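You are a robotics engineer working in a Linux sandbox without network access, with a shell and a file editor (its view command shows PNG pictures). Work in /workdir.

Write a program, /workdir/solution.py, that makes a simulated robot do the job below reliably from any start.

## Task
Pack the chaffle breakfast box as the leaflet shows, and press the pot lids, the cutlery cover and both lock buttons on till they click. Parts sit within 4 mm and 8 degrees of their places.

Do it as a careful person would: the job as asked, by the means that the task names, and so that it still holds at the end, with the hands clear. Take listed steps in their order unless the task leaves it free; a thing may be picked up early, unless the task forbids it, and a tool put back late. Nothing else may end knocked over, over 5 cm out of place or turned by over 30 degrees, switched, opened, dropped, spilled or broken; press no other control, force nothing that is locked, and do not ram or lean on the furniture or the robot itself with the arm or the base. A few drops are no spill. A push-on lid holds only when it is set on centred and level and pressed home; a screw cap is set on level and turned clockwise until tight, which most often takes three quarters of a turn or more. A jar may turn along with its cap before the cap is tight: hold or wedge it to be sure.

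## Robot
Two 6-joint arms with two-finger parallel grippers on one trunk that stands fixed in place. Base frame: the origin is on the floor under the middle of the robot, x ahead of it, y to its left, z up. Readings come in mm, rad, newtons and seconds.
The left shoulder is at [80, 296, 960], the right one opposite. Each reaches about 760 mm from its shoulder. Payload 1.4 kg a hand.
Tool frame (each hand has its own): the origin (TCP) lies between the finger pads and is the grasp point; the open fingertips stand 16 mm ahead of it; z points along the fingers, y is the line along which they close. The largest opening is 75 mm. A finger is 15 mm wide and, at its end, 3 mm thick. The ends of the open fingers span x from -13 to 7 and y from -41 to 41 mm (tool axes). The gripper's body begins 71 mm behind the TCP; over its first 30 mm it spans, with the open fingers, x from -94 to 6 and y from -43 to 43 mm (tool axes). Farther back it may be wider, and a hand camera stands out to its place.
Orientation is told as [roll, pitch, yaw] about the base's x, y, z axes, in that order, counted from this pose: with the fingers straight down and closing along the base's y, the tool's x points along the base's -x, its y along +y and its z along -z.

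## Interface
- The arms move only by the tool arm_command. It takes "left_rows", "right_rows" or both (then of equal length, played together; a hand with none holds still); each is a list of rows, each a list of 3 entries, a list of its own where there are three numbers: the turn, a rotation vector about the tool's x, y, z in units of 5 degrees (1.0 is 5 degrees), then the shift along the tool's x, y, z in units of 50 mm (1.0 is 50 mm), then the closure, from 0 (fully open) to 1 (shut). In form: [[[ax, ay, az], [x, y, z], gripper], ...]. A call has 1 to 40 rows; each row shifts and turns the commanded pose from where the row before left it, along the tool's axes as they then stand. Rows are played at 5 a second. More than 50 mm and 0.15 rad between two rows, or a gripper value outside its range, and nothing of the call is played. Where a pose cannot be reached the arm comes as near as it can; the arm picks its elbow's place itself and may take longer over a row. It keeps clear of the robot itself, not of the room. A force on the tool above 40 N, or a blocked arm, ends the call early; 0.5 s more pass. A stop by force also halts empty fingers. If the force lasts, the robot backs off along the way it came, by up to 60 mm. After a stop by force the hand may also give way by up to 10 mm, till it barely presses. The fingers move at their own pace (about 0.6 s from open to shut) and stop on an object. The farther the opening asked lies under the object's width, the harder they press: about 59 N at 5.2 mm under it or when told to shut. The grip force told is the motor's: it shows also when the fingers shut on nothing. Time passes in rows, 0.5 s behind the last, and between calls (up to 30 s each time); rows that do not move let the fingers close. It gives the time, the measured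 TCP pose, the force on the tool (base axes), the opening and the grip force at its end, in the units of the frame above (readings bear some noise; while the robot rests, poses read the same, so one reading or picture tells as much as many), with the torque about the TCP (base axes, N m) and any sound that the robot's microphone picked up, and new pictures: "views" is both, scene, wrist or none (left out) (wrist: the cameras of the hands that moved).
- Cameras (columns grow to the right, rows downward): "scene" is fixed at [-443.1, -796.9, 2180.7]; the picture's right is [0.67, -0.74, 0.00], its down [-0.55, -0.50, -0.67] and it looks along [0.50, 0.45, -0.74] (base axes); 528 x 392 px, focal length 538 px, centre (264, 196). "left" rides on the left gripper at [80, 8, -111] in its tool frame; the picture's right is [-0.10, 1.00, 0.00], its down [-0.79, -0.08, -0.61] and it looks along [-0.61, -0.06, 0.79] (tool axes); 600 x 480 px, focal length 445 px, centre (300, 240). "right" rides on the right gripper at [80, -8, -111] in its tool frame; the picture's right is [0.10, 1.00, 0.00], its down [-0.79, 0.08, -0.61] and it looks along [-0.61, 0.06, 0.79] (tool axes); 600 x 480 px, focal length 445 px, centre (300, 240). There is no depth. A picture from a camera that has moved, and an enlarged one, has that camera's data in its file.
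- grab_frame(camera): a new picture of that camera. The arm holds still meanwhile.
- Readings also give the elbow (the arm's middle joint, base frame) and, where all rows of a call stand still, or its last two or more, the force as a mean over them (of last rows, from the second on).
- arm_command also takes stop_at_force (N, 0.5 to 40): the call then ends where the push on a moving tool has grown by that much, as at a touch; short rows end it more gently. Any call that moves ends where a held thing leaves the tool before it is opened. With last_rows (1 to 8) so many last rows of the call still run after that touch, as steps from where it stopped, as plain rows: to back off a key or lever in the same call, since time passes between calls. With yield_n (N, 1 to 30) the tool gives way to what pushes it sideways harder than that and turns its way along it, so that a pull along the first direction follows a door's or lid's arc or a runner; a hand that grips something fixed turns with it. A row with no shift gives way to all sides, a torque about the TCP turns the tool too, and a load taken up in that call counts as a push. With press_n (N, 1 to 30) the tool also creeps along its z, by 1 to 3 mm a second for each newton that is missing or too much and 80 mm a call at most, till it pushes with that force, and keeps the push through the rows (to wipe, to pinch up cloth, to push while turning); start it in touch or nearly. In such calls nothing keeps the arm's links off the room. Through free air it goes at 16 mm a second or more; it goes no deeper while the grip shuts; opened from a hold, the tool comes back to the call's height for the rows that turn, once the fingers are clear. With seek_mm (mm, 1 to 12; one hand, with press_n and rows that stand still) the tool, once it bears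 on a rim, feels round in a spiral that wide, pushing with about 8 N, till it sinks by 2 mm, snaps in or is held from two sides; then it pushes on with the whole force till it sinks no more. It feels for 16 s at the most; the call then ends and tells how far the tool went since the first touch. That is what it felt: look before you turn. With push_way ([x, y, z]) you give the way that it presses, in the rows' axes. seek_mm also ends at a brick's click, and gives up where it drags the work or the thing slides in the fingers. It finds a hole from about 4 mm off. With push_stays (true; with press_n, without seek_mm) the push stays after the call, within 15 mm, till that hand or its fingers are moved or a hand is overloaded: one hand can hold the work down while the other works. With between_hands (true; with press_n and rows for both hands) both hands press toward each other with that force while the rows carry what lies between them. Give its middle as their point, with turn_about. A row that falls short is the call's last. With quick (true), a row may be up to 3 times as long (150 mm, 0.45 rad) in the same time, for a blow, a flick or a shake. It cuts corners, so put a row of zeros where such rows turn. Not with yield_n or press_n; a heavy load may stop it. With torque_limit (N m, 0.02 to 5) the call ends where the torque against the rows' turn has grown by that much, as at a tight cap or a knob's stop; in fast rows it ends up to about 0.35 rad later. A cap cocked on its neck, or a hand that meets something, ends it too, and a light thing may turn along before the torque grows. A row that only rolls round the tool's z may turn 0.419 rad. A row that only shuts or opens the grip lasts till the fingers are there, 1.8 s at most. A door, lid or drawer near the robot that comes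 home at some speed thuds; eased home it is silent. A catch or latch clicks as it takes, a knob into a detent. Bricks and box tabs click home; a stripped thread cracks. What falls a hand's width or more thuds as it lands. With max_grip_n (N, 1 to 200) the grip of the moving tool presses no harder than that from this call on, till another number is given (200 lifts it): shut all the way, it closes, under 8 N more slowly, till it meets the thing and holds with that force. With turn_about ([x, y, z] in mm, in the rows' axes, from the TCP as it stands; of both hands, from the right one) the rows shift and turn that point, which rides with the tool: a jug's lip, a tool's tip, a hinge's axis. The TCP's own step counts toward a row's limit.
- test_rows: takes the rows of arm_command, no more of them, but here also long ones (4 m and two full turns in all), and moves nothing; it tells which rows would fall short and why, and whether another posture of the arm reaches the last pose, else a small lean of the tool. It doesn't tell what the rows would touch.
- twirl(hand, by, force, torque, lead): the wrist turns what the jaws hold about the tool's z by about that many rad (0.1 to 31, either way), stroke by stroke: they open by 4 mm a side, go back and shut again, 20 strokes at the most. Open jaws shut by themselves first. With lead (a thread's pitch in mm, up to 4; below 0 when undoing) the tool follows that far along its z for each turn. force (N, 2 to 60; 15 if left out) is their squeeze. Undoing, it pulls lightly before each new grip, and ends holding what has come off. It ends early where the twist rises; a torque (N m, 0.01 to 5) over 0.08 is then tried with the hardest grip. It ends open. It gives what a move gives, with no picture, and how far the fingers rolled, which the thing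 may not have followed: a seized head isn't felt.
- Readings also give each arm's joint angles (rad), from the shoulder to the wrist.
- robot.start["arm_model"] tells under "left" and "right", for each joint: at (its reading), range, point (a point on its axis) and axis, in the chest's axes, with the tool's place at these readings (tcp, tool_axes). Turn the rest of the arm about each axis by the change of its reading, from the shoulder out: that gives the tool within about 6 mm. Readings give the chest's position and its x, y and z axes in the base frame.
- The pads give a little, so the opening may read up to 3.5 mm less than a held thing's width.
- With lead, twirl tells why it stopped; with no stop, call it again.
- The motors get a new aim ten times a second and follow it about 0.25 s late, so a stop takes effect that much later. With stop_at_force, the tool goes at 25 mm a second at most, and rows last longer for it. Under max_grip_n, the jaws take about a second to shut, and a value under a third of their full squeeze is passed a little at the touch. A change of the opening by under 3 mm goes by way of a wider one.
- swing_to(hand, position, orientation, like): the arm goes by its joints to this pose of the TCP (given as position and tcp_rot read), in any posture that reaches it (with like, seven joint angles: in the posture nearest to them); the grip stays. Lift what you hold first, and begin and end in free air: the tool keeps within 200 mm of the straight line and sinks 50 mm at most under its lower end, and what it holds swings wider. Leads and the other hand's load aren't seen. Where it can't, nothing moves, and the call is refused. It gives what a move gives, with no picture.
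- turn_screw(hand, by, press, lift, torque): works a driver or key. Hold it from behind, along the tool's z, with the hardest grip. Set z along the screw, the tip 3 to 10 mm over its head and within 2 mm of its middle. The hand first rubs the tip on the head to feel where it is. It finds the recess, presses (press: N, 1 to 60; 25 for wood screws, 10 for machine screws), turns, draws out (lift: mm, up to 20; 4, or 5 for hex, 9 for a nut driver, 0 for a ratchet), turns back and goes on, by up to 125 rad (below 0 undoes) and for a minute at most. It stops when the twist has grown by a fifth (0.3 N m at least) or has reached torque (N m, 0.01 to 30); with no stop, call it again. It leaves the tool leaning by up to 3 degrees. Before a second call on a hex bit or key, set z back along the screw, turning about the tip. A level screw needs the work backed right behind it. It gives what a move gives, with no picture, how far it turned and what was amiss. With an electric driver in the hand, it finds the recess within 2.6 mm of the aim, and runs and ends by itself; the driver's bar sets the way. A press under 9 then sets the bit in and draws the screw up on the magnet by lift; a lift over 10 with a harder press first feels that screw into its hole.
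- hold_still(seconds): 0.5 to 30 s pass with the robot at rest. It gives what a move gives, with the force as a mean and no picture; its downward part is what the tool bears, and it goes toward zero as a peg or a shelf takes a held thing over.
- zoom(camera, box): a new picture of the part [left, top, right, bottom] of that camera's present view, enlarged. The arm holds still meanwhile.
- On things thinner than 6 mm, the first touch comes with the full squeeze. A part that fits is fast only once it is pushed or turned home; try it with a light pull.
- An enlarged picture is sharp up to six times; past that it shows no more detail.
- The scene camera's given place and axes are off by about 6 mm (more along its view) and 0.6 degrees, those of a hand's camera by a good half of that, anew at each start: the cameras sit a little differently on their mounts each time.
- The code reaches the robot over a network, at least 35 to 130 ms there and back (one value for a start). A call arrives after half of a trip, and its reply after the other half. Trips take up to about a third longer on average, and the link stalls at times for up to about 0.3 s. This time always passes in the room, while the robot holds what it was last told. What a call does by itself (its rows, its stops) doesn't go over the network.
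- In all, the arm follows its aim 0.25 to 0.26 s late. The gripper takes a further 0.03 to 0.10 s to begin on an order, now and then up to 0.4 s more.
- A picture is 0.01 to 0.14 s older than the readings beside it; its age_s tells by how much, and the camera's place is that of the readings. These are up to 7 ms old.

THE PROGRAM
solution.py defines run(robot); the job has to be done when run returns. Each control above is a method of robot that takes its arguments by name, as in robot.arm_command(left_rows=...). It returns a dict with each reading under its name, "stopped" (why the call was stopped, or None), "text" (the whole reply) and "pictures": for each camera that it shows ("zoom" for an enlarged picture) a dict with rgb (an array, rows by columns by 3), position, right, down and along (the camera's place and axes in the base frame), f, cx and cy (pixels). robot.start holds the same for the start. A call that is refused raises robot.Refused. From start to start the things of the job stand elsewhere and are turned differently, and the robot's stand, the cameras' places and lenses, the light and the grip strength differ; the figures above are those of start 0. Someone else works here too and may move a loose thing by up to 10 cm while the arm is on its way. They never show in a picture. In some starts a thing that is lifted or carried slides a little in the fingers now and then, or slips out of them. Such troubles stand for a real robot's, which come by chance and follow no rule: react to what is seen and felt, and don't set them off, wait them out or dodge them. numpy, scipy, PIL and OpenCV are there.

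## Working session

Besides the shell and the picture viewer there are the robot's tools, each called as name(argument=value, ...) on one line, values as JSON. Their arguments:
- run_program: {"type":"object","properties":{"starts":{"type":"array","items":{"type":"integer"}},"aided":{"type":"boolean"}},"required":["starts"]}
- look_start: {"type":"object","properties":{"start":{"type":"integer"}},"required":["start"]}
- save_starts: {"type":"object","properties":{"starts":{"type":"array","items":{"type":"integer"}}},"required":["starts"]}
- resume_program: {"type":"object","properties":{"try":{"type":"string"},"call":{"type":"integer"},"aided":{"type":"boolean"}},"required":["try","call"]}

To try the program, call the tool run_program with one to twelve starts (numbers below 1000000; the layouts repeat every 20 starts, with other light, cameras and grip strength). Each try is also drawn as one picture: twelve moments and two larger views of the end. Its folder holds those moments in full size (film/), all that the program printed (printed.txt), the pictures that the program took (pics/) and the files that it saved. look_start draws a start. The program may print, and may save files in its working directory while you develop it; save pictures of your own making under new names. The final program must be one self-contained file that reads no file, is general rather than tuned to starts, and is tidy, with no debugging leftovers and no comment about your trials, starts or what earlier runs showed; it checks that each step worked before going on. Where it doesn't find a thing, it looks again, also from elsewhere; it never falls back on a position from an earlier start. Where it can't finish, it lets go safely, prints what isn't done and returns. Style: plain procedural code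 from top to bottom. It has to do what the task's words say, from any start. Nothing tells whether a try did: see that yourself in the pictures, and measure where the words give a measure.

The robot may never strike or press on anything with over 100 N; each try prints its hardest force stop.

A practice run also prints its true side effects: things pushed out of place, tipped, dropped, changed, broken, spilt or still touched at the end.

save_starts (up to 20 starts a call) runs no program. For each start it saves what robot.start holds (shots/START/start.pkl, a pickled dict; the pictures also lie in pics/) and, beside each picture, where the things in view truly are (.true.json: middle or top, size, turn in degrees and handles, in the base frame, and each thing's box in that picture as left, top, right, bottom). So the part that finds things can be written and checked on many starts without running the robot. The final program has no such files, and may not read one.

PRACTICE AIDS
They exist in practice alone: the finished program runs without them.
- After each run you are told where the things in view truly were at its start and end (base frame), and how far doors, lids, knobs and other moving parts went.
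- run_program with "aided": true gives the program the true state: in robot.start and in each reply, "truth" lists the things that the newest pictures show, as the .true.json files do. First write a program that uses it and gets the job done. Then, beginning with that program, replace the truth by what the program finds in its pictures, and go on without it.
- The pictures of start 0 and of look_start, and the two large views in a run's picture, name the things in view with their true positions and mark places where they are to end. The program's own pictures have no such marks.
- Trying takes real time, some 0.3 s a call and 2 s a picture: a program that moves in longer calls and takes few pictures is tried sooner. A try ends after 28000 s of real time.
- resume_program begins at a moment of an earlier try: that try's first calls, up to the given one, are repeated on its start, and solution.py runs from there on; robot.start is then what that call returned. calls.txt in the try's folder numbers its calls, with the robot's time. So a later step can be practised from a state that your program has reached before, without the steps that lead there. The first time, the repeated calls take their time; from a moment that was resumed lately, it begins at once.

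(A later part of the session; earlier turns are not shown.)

```bash
cd /workdir; wc -l src/*; cat solution.py; ls runs | tail -20
```

```text
   145 src/a_geometry.py
   126 src/b_models.py
   234 src/c_arm.py
   218 src/d_space.py
   346 src/e_vision.py
   141 src/f_looking.py
   211 src/g_finding.py
   334 src/h_grips.py
   280 src/i_observing.py
   444 src/j_handling.py
   330 src/k_job.py
  2809 total
import sys; sys.path.insert(0,'/workdir/dev'); import drv
def run(robot): drv.far(robot)
022_start33
022_start36
022_start38
023_start20
023_start21
023_start22
023_start24
023_start25
023_start26
023_start28
024_start25
025_start25
026_start25
027_start32
027_start37
027_start39
027_start41
027_start43
027_start46
027_start48
```

```bash
cd /workdir; cat src/j_handling.py
```

```text
# ---------------------------------------------------------------- handling a part

SQUEEZE = {'sausage': 25, 'chaffle': 25, 'syrup pot': 35, 'cheese pot': 35}
ENTRY = {'long divider': 58, 'short divider': 58, 'sausage': 9, 'ice pack': 58, 'chaffle': 15, 'syrup pot': 7, 'cheese pot': 7,
         'pot lid': 9, 'lid': 16, 'button': 11, 'fork': 13, 'spoon': 13, 'cover': 10}
PRESSED = ('pot lid', 'button', 'cover')
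SNUG = {'ice pack': (0, 2.5)}      # let go along the box's wall, it falls clear of the divider's guide
PRESSING = 18.                     # so far below a touch, the stretched arm presses with a few newtons
NUDGES = np.array(sorted(itertools.product(range(-4, 5), (-1.5, 0, 1.5), range(-5, 3)), key=lambda v: norm(np.multiply(v, [1, 2, 1]))))


def hands_for(pose):
    return [hand for hand in SIDE if norm((pose[:3, 3] - shoulder(hand))[:2]) < 800]


def hover_over(hand, tool, least, maps):
    """The lowest pose, at least so far above a tool pose, in which the hand and its load are clear of everything."""
    tools = shift(z=np.r_[np.arange(least, 135, 8), np.arange(least, 0, -8)]) @ tool
    q = solve_joints(hand, tools)
    good = np.flatnonzero(joint_room(hand, q) > 0.005)
    if not len(good):
        return tool
    return tools[good[np.minimum(headroom(hand, q[good], maps), 4).argmax()]]


def rise(hand, least=HOVER, speed=90.):
    slide(hand, hover_over(hand, tool_pose(hand), least, relief()), speed)


def lower(hand, goal, heights, point=(0, 0, 0)):
    """Goes down by way of heights above a pose until something is in the way; tells how far above the pose it ends.

    Where the tool stays behind, it is asked once more, since that may be the joints' friction alone.
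    """
    for height in heights:
        for beyond in (0, 3):
            slide(hand, shift(z=height - beyond) @ goal, 40.)
            left = (apply(tool_pose(hand), [point]) - apply(goal, [point]))[0, 2]
            if left < max(height, -1) + 4.5:
                break
        if left > height + 5.5:
            break
    return left


def press(hand, goal, point, heard):
    """Pushes a point that rides with the tool down, harder and harder, until there has been a new click; tells how high it stays."""
    arm, aside = ARMS[hand], np.zeros(3)
    for force in (6, 11, 16, 21, 26):
        spot = apply(tool_pose(hand), [point])[0]
        miss = spot - apply(goal, [point])[0]
        aside = aside - 0.5 * miss * [1, 1, 0]
        q = solve_joints(hand, shift(*aside[:2], miss[2]) @ goal)
        if joint_room(hand, q) < 0 or norm(miss[:2]) > 6 or WORLD['heard'] > heard:
            break
        torques = joint_screws(hand, links(hand, q)).T @ np.r_[0, 0, -force, np.cross(spot, [0, 0, -force])]
        aim = np.clip(read_joints(hand, q) + arm['sag'] + torques / STIFFNESS + STICTION * np.tanh(torques / 500), LOW, HIGH)
        if norm((links(hand, aim)[6] - links(hand, arm['q'])[6])[:3, 3]) > 80:
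            break
        send(hand, in_rows(hand, [arm['aim'], aim], 0.15), rest=1)
    left = (apply(tool_pose(hand), [point]) - apply(goal, [point]))[0, 2]
    slide(hand, shift(z=1) @ goal)
    return left


def press_home(part):
    """Presses on top of a part with the shut fingertips; tells whether it clicked."""
    top, maps, heard = centre_of(part) + [0, 0, KINDS[part['kind']]['size'][2] / 2], relief(), WORLD['heard']
    tools = screw(RANDOM.normal(size=(2000, 6)) * [0, 0, 0, 0.3, 0.3, 0]) @ about(2, RANDOM.uniform(0, 2 * np.pi, 2000)) @ about(1, np.pi)
    tools = shift(*top) @ tools @ shift(z=-FINGERTIP)
    marks = {hand: rate(hand, shift(z=8) @ tools, 0., 0., maps, HOVER) for hand in SIDE}
    hand = max(marks, key=lambda h: marks[h].max())
    if not np.isfinite(marks[hand].max()):
        return False
    tool, tip = tools[marks[hand].argmax()], (0, 0, FINGERTIP)
    grip(hand, 0)
    travel(hand, solve_joints(hand, hover_over(hand, tool, 25, maps)), maps)
    settle(hand, shift(z=6) @ tool, 1., 4, point=tip)
    lower(hand, tool, (-3,), tip)
    press(hand, tool, tip, heard)
    rise(hand)
    return WORLD['heard'] > heard


def attach(hand, part, grips, grasp):
    """Notes that a hand holds a part; of the turns that leave the part alike, it is taken to be upright to the hand."""
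    grasps = grasp @ KINDS[part['kind']]['alike']
    part.update(hand=hand, on=None, grasp=grasps[grasps[:, 2, 2].round(3).argmin()], which=grips['which'][0], width=grips['width'][0], seen=False)
    ARMS[hand]['part'] = part


def let_go(hand, spare):
    """Opens the fingers so much wider than their part; where something is in their way, they ease off from it."""
    part = ARMS[hand]['part']
    update_held()
    grip(hand, part['width'] + spare)
    if ARMS[hand]['opening'] < min(part['width'] + spare, FULL_OPENING) - 1.2:
        grip(hand, ARMS[hand]['opening'] - 1)
    ARMS[hand]['part'] = part['hand'] = None


def in_hand(part):
    """The grip in which a part is held, as a table of one."""
    return dict(which=np.array([part['which']]), grip=inverse(part['grasp'])[None], width=np.array([part['width']]), mark=np.zeros(1))


def feels(hand, width):
    """Whether the shut fingers have something of about this width between them."""
    return ARMS[hand]['opening'] > max(width - 8, 0.9)


def check_hold(part):
    """Gives the part up for lost unless it is felt between the fingers."""
    hand = part['hand']
    if not feels(hand, part['width']):
        let_go(hand, 15)
        part['lost'] = True
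        raise Setback(f'the {part["kind"]} is not in the {hand} hand')


def last_look(hand, part, tool, maps):
    """Finds a part anew from close to a tool pose; returns what leads from the hand's computed pose to its true one.

    A fair fit is trusted only after the part has been looked for from elsewhere.
    """
    views, base = [look_ahead(hand, part, hover_over(hand, tool, HOVER, maps), maps)], part.get('on')
    loose = 1.5 if part['pose'][2, 3] > TABLE + 1.5 and not base or part['kind'] in ('chaffle', 'sausage') else 0.5
    warps, supports = observe(views, bearers(base) + [(part, resting(part, 3, 3, loose))])
    part['doubted'] = not part.get('doubted') and not supports[-1] > (0.55 if base or part['kind'] in ('box', 'cheese pot') else 0.72)
    if part['doubted'] or supports[-1] < 0.42:
        lowest(part)['lost'] = part['lost'] = True
        raise Setback(f'the {part["kind"]} is not where it was')
    return warps[hand]


def tip_in(hand, part, pose, grips, maps):
    """Closes slanting fingers while they draw back, so that a part tips about its foot and comes to lie between them.

    The pose is the part's as the arm reckons. Returns the tool's new pose, its pose on the part and the slant that is left;
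    none if there is no room.
    """
    name, start, count = part['kind'], tool_pose(hand), 2000
    moves = RANDOM.normal(size=(count, 6)) * [8, 0, 10, 0.1, 0.2, 0.1] * RANDOM.choice([0.3, 1], (count, 1))
    tools, poses, along = start @ screw(moves * [0, 0, 0, 1, 1, 1]), np.tile(np.eye(4), (count, 1, 1)), grips['grip'][0, 0, 3]
    across = tools[:, :3, 1] * np.sign(start[:3, 1] @ pose[:3, 1])
    level = unit(np.cross(across, [0, 0, 1]))
    poses[:, :3] = np.stack([level, across, np.cross(level, across), apply(pose, [[along, 0, 0]]) - along * level], -1)
    poses[:, 2, 3] += abs(across[:, 2]) * grips['width'][0] / 2
    tools[:, :3, 3] = apply(poses, [grips['grip'][0, :3, 3]])[:, 0] + moves[:, :3] @ start[:3, :3].T
    held = shape_grips(name, np.zeros(count, int), inverse(poses) @ tools)
    tools = poses @ held['grip']
    marks = held['mark'] + np.minimum(backing(name, held['grip']), 45) / 10 - norm(unscrew(inverse(start) @ tools) / [40, 40, 40, 0.4, 0.4, 0.4])
    marks[(comfort(hand, tools) < 0.05) | (clearance(tools, held['width'], maps) < 2)] = -np.inf
    if not np.isfinite(marks.max()):
        return None
    grip(hand, ARMS[hand]['opening'], 15)
    for _ in range(2):
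        with contextlib.suppress(Setback):
            slide(hand, tools[marks.argmax()], 25., closing=max((1 - ARMS[hand]['closure']) * FULL_OPENING - grips['width'][0] - 6, 0))
    return tools[marks.argmax()], held['grip'][marks.argmax()], np.zeros(6)


def grab(hand, part, grips):
    """Brings the fingers round a part, after a last look at it, and shuts them; returns the part's pose in the hand."""
    name, maps = part['kind'], relief()
    tool, opening = (v[0, 0] for v in taking(part, maps)['tools'](grips, grips['take']))
    on_part, before, width, span = inverse(part['pose']) @ tool, centre_of(part), grips['width'][0], grips['span'][0]
    grip(hand, opening)
    warp = last_look(hand, part, tool, maps)
    nudges, maps = on_part @ shift(*NUDGES.T * (1 if KINDS[name]['size'][2] > 40 else 0.3)), relief()
    serves = (comfort(hand, inverse(warp) @ part['pose'] @ nudges) > 0) & (clearance(part['pose'] @ nudges, np.full(len(nudges), opening), maps) > 0)
    if not serves.any() or norm(centre_of(part) - before) > 25:
        raise Setback(f'the {name} has shifted')
    on_part = nudges[serves.argmax()]
    goal = inverse(warp) @ part['pose'] @ on_part
    hover = hover_over(hand, goal, HOVER, maps)
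    if norm(unscrew(inverse(tool_pose(hand)) @ hover) * [1, 1, 1, 100, 100, 100]) > 10:
        travel(hand, solve_joints(hand, hover), maps)
    depth = max(apply(part['pose'], KINDS[name]['hull'])[:, 2].max() - apply(goal, fingers(opening))[:, 2].min(), 0)
    if settle(hand, shift(z=min(depth + 4, HOVER)) @ goal, 1.2, 3)[2] > 6 or lower(hand, goal, np.linspace(depth, 0, int(depth / 14) + 2)[1:]) > 5:
        ARMS[hand]['shunned'].append(goal)
        slide(hand, hover)
        check_around(part)
        raise Setback(f'the fingers met something beside the {name}')
    settle(hand, goal, 1., 3, 30.)
    turn = unscrew(inverse(grips['grip'][0]) @ grips['tool'][0])
    if name in ('chaffle', 'ice pack') and abs(goal[2, 1]) > 0.25 and part['pose'][2, 2] > 0.98 and not part.get('on'):
        goal, on_part, turn = tip_in(hand, part, goal @ inverse(on_part), grips, relief([part])) or (goal, on_part, turn)
    grip(hand, 0, min(SQUEEZE.get(name, 200), 200 if grips['sound'][0] else 15))
    turn = turn * np.clip((span - ARMS[hand]['opening']) / max(span - width - 2, 0.1), 0, 1)
    grasp = screw(unscrew(inverse(tool_pose(hand)) @ goal) * [1, 0, 1, 0, 1, 0]) @ screw(turn) @ inverse(on_part)
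    pushed = lowest(part) if lowest(part)['kind'] == 'stand' else part
    follow(pushed, upright(tool_pose(hand) @ grasp @ inverse(part['pose']), centre_of(part)) @ pushed['pose'])
    if not feels(hand, width) or ARMS[hand]['opening'] > span + (2.5 if grips['sound'][0] else 5):
        ARMS[hand]['shunned'].append(goal)
        grip(hand, opening)
        raise Setback(f'the fingers did not shut on the {name}')
    attach(hand, part, grips, grasp)
    return grasp


def upright(move, point):
    """What is left of a move if a point keeps its height and only turns about the vertical count."""
    return shift(*apply(move, [point])[0, :2], 0) @ about(2, unscrew(move)[5]) @ shift(*-point[:2], 0)


def lift_out(hand, part, sound):
    """Lifts a part that has been grabbed. One that has to turn into the fingers is held lightly until it hangs free."""
    if not sound:
        slide(hand, hover_over(hand, tool_pose(hand), 30 if 'divider' in part['kind'] else 12, [WORLD['fixtures']]), 30.)
        grip(hand, 0, SQUEEZE.get(part['kind'], 40))
    rise(hand, HOVER if sound else 25, 60.)
    check_hold(part)
    part['seen'] = find_in_hand(part, [take(hand)])


def drag(hand, tool, load, pose):
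    """Draws what the hand holds over the table, which brings a load to a pose, and lets go."""
    handle = ARMS[hand]['part']
    before = handle['pose']
    try:
        slide(hand, shift(z=1) @ tool, 45.)
        settle(hand, tool, 1.5, 2, 30.)
    finally:
        let_go(hand, 12)
        handle['pose'] = before
        follow(load, pose)
    rise(hand)


def overturn(stand, most):
    """By what angle the stand is turned farther than so many degrees from its place."""
    turn = heading(inverse(stand['place']) @ stand['pose'])
    return turn - np.clip(turn, -most * DEG, most * DEG)


def stand_move(hand, stand, part, most):
    """The best pose to which the hand can draw the stand by the divider that it holds, and the tool's pose there.

    It brings a part within easier reach, and leaves the stand near its place and turned by so many degrees at most.
    """
    handle, middle, start = ARMS[hand]['part'], centre_of(stand)[:2], tool_pose(hand)
    ahead, turn = RANDOM.uniform([0, -1], [1, 1], (2500, 2)).T * RANDOM.choice([0.4, 1], 2500)
    ahead[:100], turn[0] = 0, 0
    across = stand['pose'][:2, 1] * np.sign(stand['pose'][:2, 1] @ (shoulder(hand)[:2] - middle))
    ways = (about(2, 0.3 * turn)[:, :2, :2] @ across) * 45 * ahead[:, None]
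    moves = shift(*(middle + ways).T, 0) @ about(2, 0.6 * turn) @ shift(*-middle, 0)
    away, strayed = (moves @ part['pose'])[:, :2, 3] - shoulder(hand)[:2], unscrew(inverse(stand['place']) @ moves @ stand['pose'])
    askew = np.arccos(np.minimum(abs((unit(away) * (moves @ part['pose'])[:, :2, 0]).sum(1)), 1))
    worth = -np.maximum(norm(away), 490) / 25 - 2 * askew * np.clip((norm(away) - 500) / 80, 0, 1) - 0.2 * abs(turn)
    worth -= np.maximum(norm(strayed[:, :2]) - 38, 0) + np.maximum(abs(strayed[:, 5]) / DEG - most, 0)
    cloud, maps = with_riders(stand)['cloud'], relief([stand, *riders(stand)])
    for share in (1, 0.75, 0.5, 0.25):
        some = np.flatnonzero(np.isfinite(worth))
        between = start @ screw(share * unscrew(inverse(start) @ moves[some] @ start))
        free = above(shift(z=3) @ between @ inverse(start) @ stand['pose'], cloud, maps[1]) > 0
        free &= (comfort(hand, between) > 0) & (comfort(hand, shift(z=HOVER * (share == 1)) @ between) > 0)
        free[free] = clearance(shift(z=2) @ between[free], np.full(free.sum(), handle['width'] + 12 * (share == 1)), maps) > 0
        worth[some[~free]] = -np.inf
    move = moves[worth.argmax()]
    return move @ stand['pose'], move @ start


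def fetch(part):
    """Turns the stand with a far divider toward the arm and draws it nearer."""
    stand, maps = part['on'], relief()
    options = [(hand, handle, picks(hand, handle, maps)) for handle in riders(stand) for hand in hands_for(handle['pose'])]
    hand, handle, grips = max(options, key=lambda option: top_mark(option[2]))
    if not len(grips['mark']):
        raise Setback(f'no hand can get hold of the {part["kind"]}')
    grab(hand, handle, some_of(grips, [0]))
    handle['on'] = stand
    if ARMS[hand]['opening'] < grips['width'][0] + 3:
        grip(hand, 0)
    pose, tool = stand_move(hand, stand, part, 22 + abs(overturn(stand, 22)) / DEG)
    drag(hand, tool, stand, pose)
    look_for(stand)


def draw_near(part):
    """Draws a part that is too far for a grip toward the arm, with the shut fingertips on top of it.

    One that stands tips over toward the robot; one that lies is led by an end, so that it swings into line.
    """
    shape, middle, count, maps = KINDS[part['kind']], centre_of(part), 20000, relief([part])
    hand = min(SIDE, key=lambda h: norm(middle - shoulder(h)))
    heights, stands = np.zeros(MAP_SIZE, np.float32), part['pose'][2, 2] > 0.9
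    stamp(heights, solids_of([part]))
    spots = np.argwhere(cv2.erode(heights, np.ones((5, 5) if stands else (17, 17))) > heights.max() - 3) + ORIGIN
    if not len(spots):
        raise Setback(f'there is no place to press on the {part["kind"]}')
    spots, away = spots[RANDOM.integers(len(spots), size=count)], (middle - shoulder(hand))[:2]
    yaw, lean, roll, course = RANDOM.uniform([-0.4, 0.3, -2.1, -1], [0.4, 1.3, 2.1, 1], (count, 4)).T
    tools = about(2, np.arctan2(away[1], away[0]) + yaw) @ about(1, -lean) @ about(2, roll) @ about(1, np.pi)
    tips = apply(tools, finger_corners(1, FINGER[:1]))
    tools[:, :3, 3] = np.c_[spots, np.full(count, heights.max())] - np.c_[tips[..., :2].mean(1), tips[..., 2].min(1)]
    ways = about(2, course)[:, :2, :2] @ -unit(away)
    lever = (spots - middle[:2]) @ part['pose'][:2, 0] * np.sign(ways @ part['pose'][:2, 0] + 1e-6)
    worth = 2 * np.cos(course) + (3 * abs(ways @ part['pose'][:2, 1]) - norm(spots - middle[:2]) / 8 if stands else lever / 8)
    ways = ways * (55 if stands else 90)
    marks = rate(hand, shift(z=6) @ tools, 0., worth, relief(), 25)
    some = np.flatnonzero(np.isfinite(marks))
    for share in (0, 0.35, 0.7, 1):
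        moves = shift(*ways[some].T * share, 0)
        marks[some] -= 3 * (above(shift(z=4) @ moves @ part['pose'], shape['cloud'], maps[2]) < 0)
        ends = shift(z=-8) @ moves @ tools[some]
        marks[some[(comfort(hand, ends) < 0) | (clearance(shift(z=6) @ ends, np.zeros(len(some)), maps) == 0)]] = -np.inf
    if not np.isfinite(marks.max()):
        raise Setback(f'no hand can get at the {part["kind"]}')
    tool, way, maps = tools[marks.argmax()], ways[marks.argmax()], relief()
    grip(hand, 0)
    on_part = inverse(part['pose']) @ tool
    tool = inverse(last_look(hand, part, tool, maps)) @ part['pose'] @ on_part
    travel(hand, solve_joints(hand, hover_over(hand, tool, 25, maps)), maps)
    settle(hand, shift(z=10) @ tool, 1.5, 3, point=(0, 0, FINGERTIP))
    part['lost'] = True
    slide(hand, shift(*way * 0.05, -PRESSING) @ tool, 30.)
    slide(hand, shift(*way, -PRESSING) @ tool, 35.)
    slide(hand, shift(*way, 30) @ tool)
    look_for(part)
    part['lost'] = False


def turn_back(hand, part):
    """Turns the stand back toward its place by its last divider, and lifts that out."""
    stand, grips = part['on'], picks(hand, part, relief())
    maps, middle = relief([stand, part]), centre_of(stand)[:2]
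    for share in (1, 0.8, 0.5, 0.25):
        tools = shift(*middle, 0) @ about(2, -share * overturn(stand, 24)) @ shift(*-middle, 0) @ part['pose'] @ grips['grip']
        grips = best_of({**grips, 'mark': grips['mark'] + 3 * (comfort(hand, tools) > 0.1) * (clearance(tools, grips['width'] + 12, maps) > 0)})
    grab(hand, part, some_of(grips, [0]))
    stand['pose'], tool = stand_move(hand, stand, part, 24)
    slide(hand, shift(z=1) @ tool, 45.)
    settle(hand, tool, 1.5, 2, 30.)
    lift_out(hand, part, grips['sound'][0])


def hand_over(part, plan):
    """Passes a part to the other hand."""
    giver, name, grips = part['hand'], part['kind'], plan['taken']
    taker, maps, width, back = OTHER[giver], relief(), grips['width'][0], backing(name, grips['grip'][0])
    grip(taker, width + 18)
    travel(giver, solve_joints(giver, plan['pose'] @ inverse(part['grasp'])), maps)
    travel(taker, solve_joints(taker, plan['pose'] @ grips['grip'][0] @ shift(z=-back - 30)), maps, rest=1)
    views, before = [take(giver), take(taker)], inverse(part['grasp'])
    check_hold(part)
    find_in_hand(part, views)
    warps, _ = observe(views, [(part, gripped(part))])
    if norm(unscrew(part['grasp'] @ before) * [1, 1, 1, 30, 30, 30]) > 6:
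        raise Setback(f'the {name} has slid in the fingers')
    goal = inverse(warps[taker]) @ warps[giver] @ part['pose'] @ grips['grip'][0]
    there = all(norm(settle(taker, goal @ shift(z=-way), 1.2, 4, 40.)) < 4 for way in (back, 0))
    if there:
        grip(taker, 0, SQUEEZE.get(name, 200))
    if not there or not feels(taker, width) or ARMS[taker]['opening'] > width + 5:
        grip(taker, width + 18)
        withdraw(taker, back + 30)
        raise Setback(f'the {taker} hand did not get the {name}')
    back = backing(name, inverse(part['grasp']))
    let_go(giver, 14)
    attach(taker, part, grips, inverse(grips['grip'][0]))
    withdraw(giver, back + 30)
    travel(giver, home(giver), maps)
    check_hold(part)


def withdraw(hand, way):
    """Goes back along the fingers, so far or as far as the arm can."""
    tools = tool_pose(hand) @ shift(z=-np.arange(way, 0, -5))
    slide(hand, tools[(joint_room(hand, solve_joints(hand, tools)) > 0).argmax()], 80.)


def way_down(part, task):
    """The best way of setting a part down as it is held, in a table that is empty if there is none."""
    best = with_task(part['hand'], in_hand(part), task, more=6)
    if len(best['mark']):
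        best = together(best, with_task(part['hand'], in_hand(part), task, best['leave'], more=4))
    return best_of(best, 1)


def look_at_both(hand, part, busy):
    """Pictures of a part from both hands; if it is held, also of where it will be at the given joint angles."""
    update_held()
    cloud = KINDS[part['kind']]['cloud']
    cloud = cloud[::len(cloud) // 20 + 1]
    spots = np.vstack([apply(links(hand, q)[6] @ part['grasp'], cloud) for q in busy] if part['hand'] else [apply(part['pose'], cloud)])
    return watch(OTHER[hand], spots + [0, 0, 1], busy, around(part)) + [take(hand)]


def set_down(part, task, way, base=None):
    """Sets a held part down: into a seat on a base, or on the table."""
    hand, name = part['hand'], part['kind']
    pose, drop = task['poses'](way)[0], task['drop'](way)[0]
    seat = inverse(base['pose']) @ pose if base else pose
    entry = max(ENTRY[name] if base else 0, drop)
    maps, heard = relief(), WORLD['heard']
    tool = shift(z=drop) @ pose @ inverse(part['grasp'])
    travel(hand, solve_joints(hand, hover_over(hand, tool, max(task['lift'] - drop, 10), maps)), maps, rest=1)
    for attempt in range(6):
        before = inverse(part['grasp'])
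        both = base or attempt or not part['seen']
        views = look_at_both(hand, part, [true_joints(hand), solve_joints(hand, tool)]) if both else [take(hand)]
        check_hold(part)
        part['seen'] = find_in_hand(part, views, 0.85 if attempt else 0.7)
        if not part['seen'] and base and attempt:
            part['astray'] = True
            raise Setback(f'the {name} is not to be seen in the hand')
        warps, supports = observe(views, bearers(base) + [(part, gripped(part))])
        if base and np.max(supports[:2 if base['kind'] == 'lid' else 1]) < 0.4:
            WORLD['box']['lost'] = True
            raise Setback('the box is not where it was')
        slid = norm(unscrew(part['grasp'] @ before) * [1, 1, 1, 40, 40, 40]) > 5
        goal = inverse(warps[hand]) @ (base['pose'] if base else np.eye(4)) @ seat @ inverse(part['grasp'])
        if comfort(hand, shift(z=drop) @ goal) < 0 or slid and not np.isfinite(task['judge'](hand, in_hand(part), way)).all():
            raise Setback(f'the {name} has slid in the fingers')
        goal = shift(*RANDOM.normal(size=2) * 0.4 * max(attempt - 1, 0)) @ goal
        point = apply(part['grasp'], [KINDS[name]['middle']])[0]
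        off = (apply(tool_pose(hand), [point]) - apply(goal, [point]))[0]
        if base and norm(off[:2]) > 2.5 and off[2] > entry + 8:
            settle(hand, shift(z=off[2]) @ goal, 2., 3, 50., point)
        settle(hand, shift(z=entry + 4) @ goal, 0.6 if base else 2., 9, 50., point)
        end = drop if drop > 0.5 else -3.5
        heights = [h for h in (entry - 2, entry - 7, *np.linspace(entry - 7, end, int(entry / 16) + 2)[1:-1]) if h > end + 2] + [end]
        left = lower(hand, goal, heights, point)
        if name in PRESSED and base and (left < entry - 4 or attempt):
            left = press(hand, goal, point, heard) - 1
        if left < (drop + 3 if base else 7) or WORLD['heard'] > heard and name in PRESSED:
            break
        slide(hand, hover_over(hand, goal, max(entry + 10, left + 10, task['lift']), maps))
        if attempt and not base and part['seen']:
            stamp(WORLD['fixtures'], moved(pose, [solid(block(-25, 25, -25, 25, 0, left))]))
            raise Setback(f'something is in the way of the {name}')
    else:
        rise(hand, 10)
        raise Setback(f'the {name} does not go in')
    if name in SNUG and base:
        settle(hand, shift(*base['pose'][:2, :2] @ SNUG[name], drop) @ goal, 1., 2, 25., point)
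    elif drop <= 0.5 and not (name in PRESSED and base):
        slide(hand, shift(z=(tool_pose(hand) - goal)[2, 3]) @ goal)
    let_go(hand, RELEASE.get(name, 4) if base else 10)
    part.update(pose=(base['pose'] if base else np.eye(4)) @ seat, on=base, seat=seat, clicked=WORLD['heard'] > heard)
    rise(hand, 40)
```

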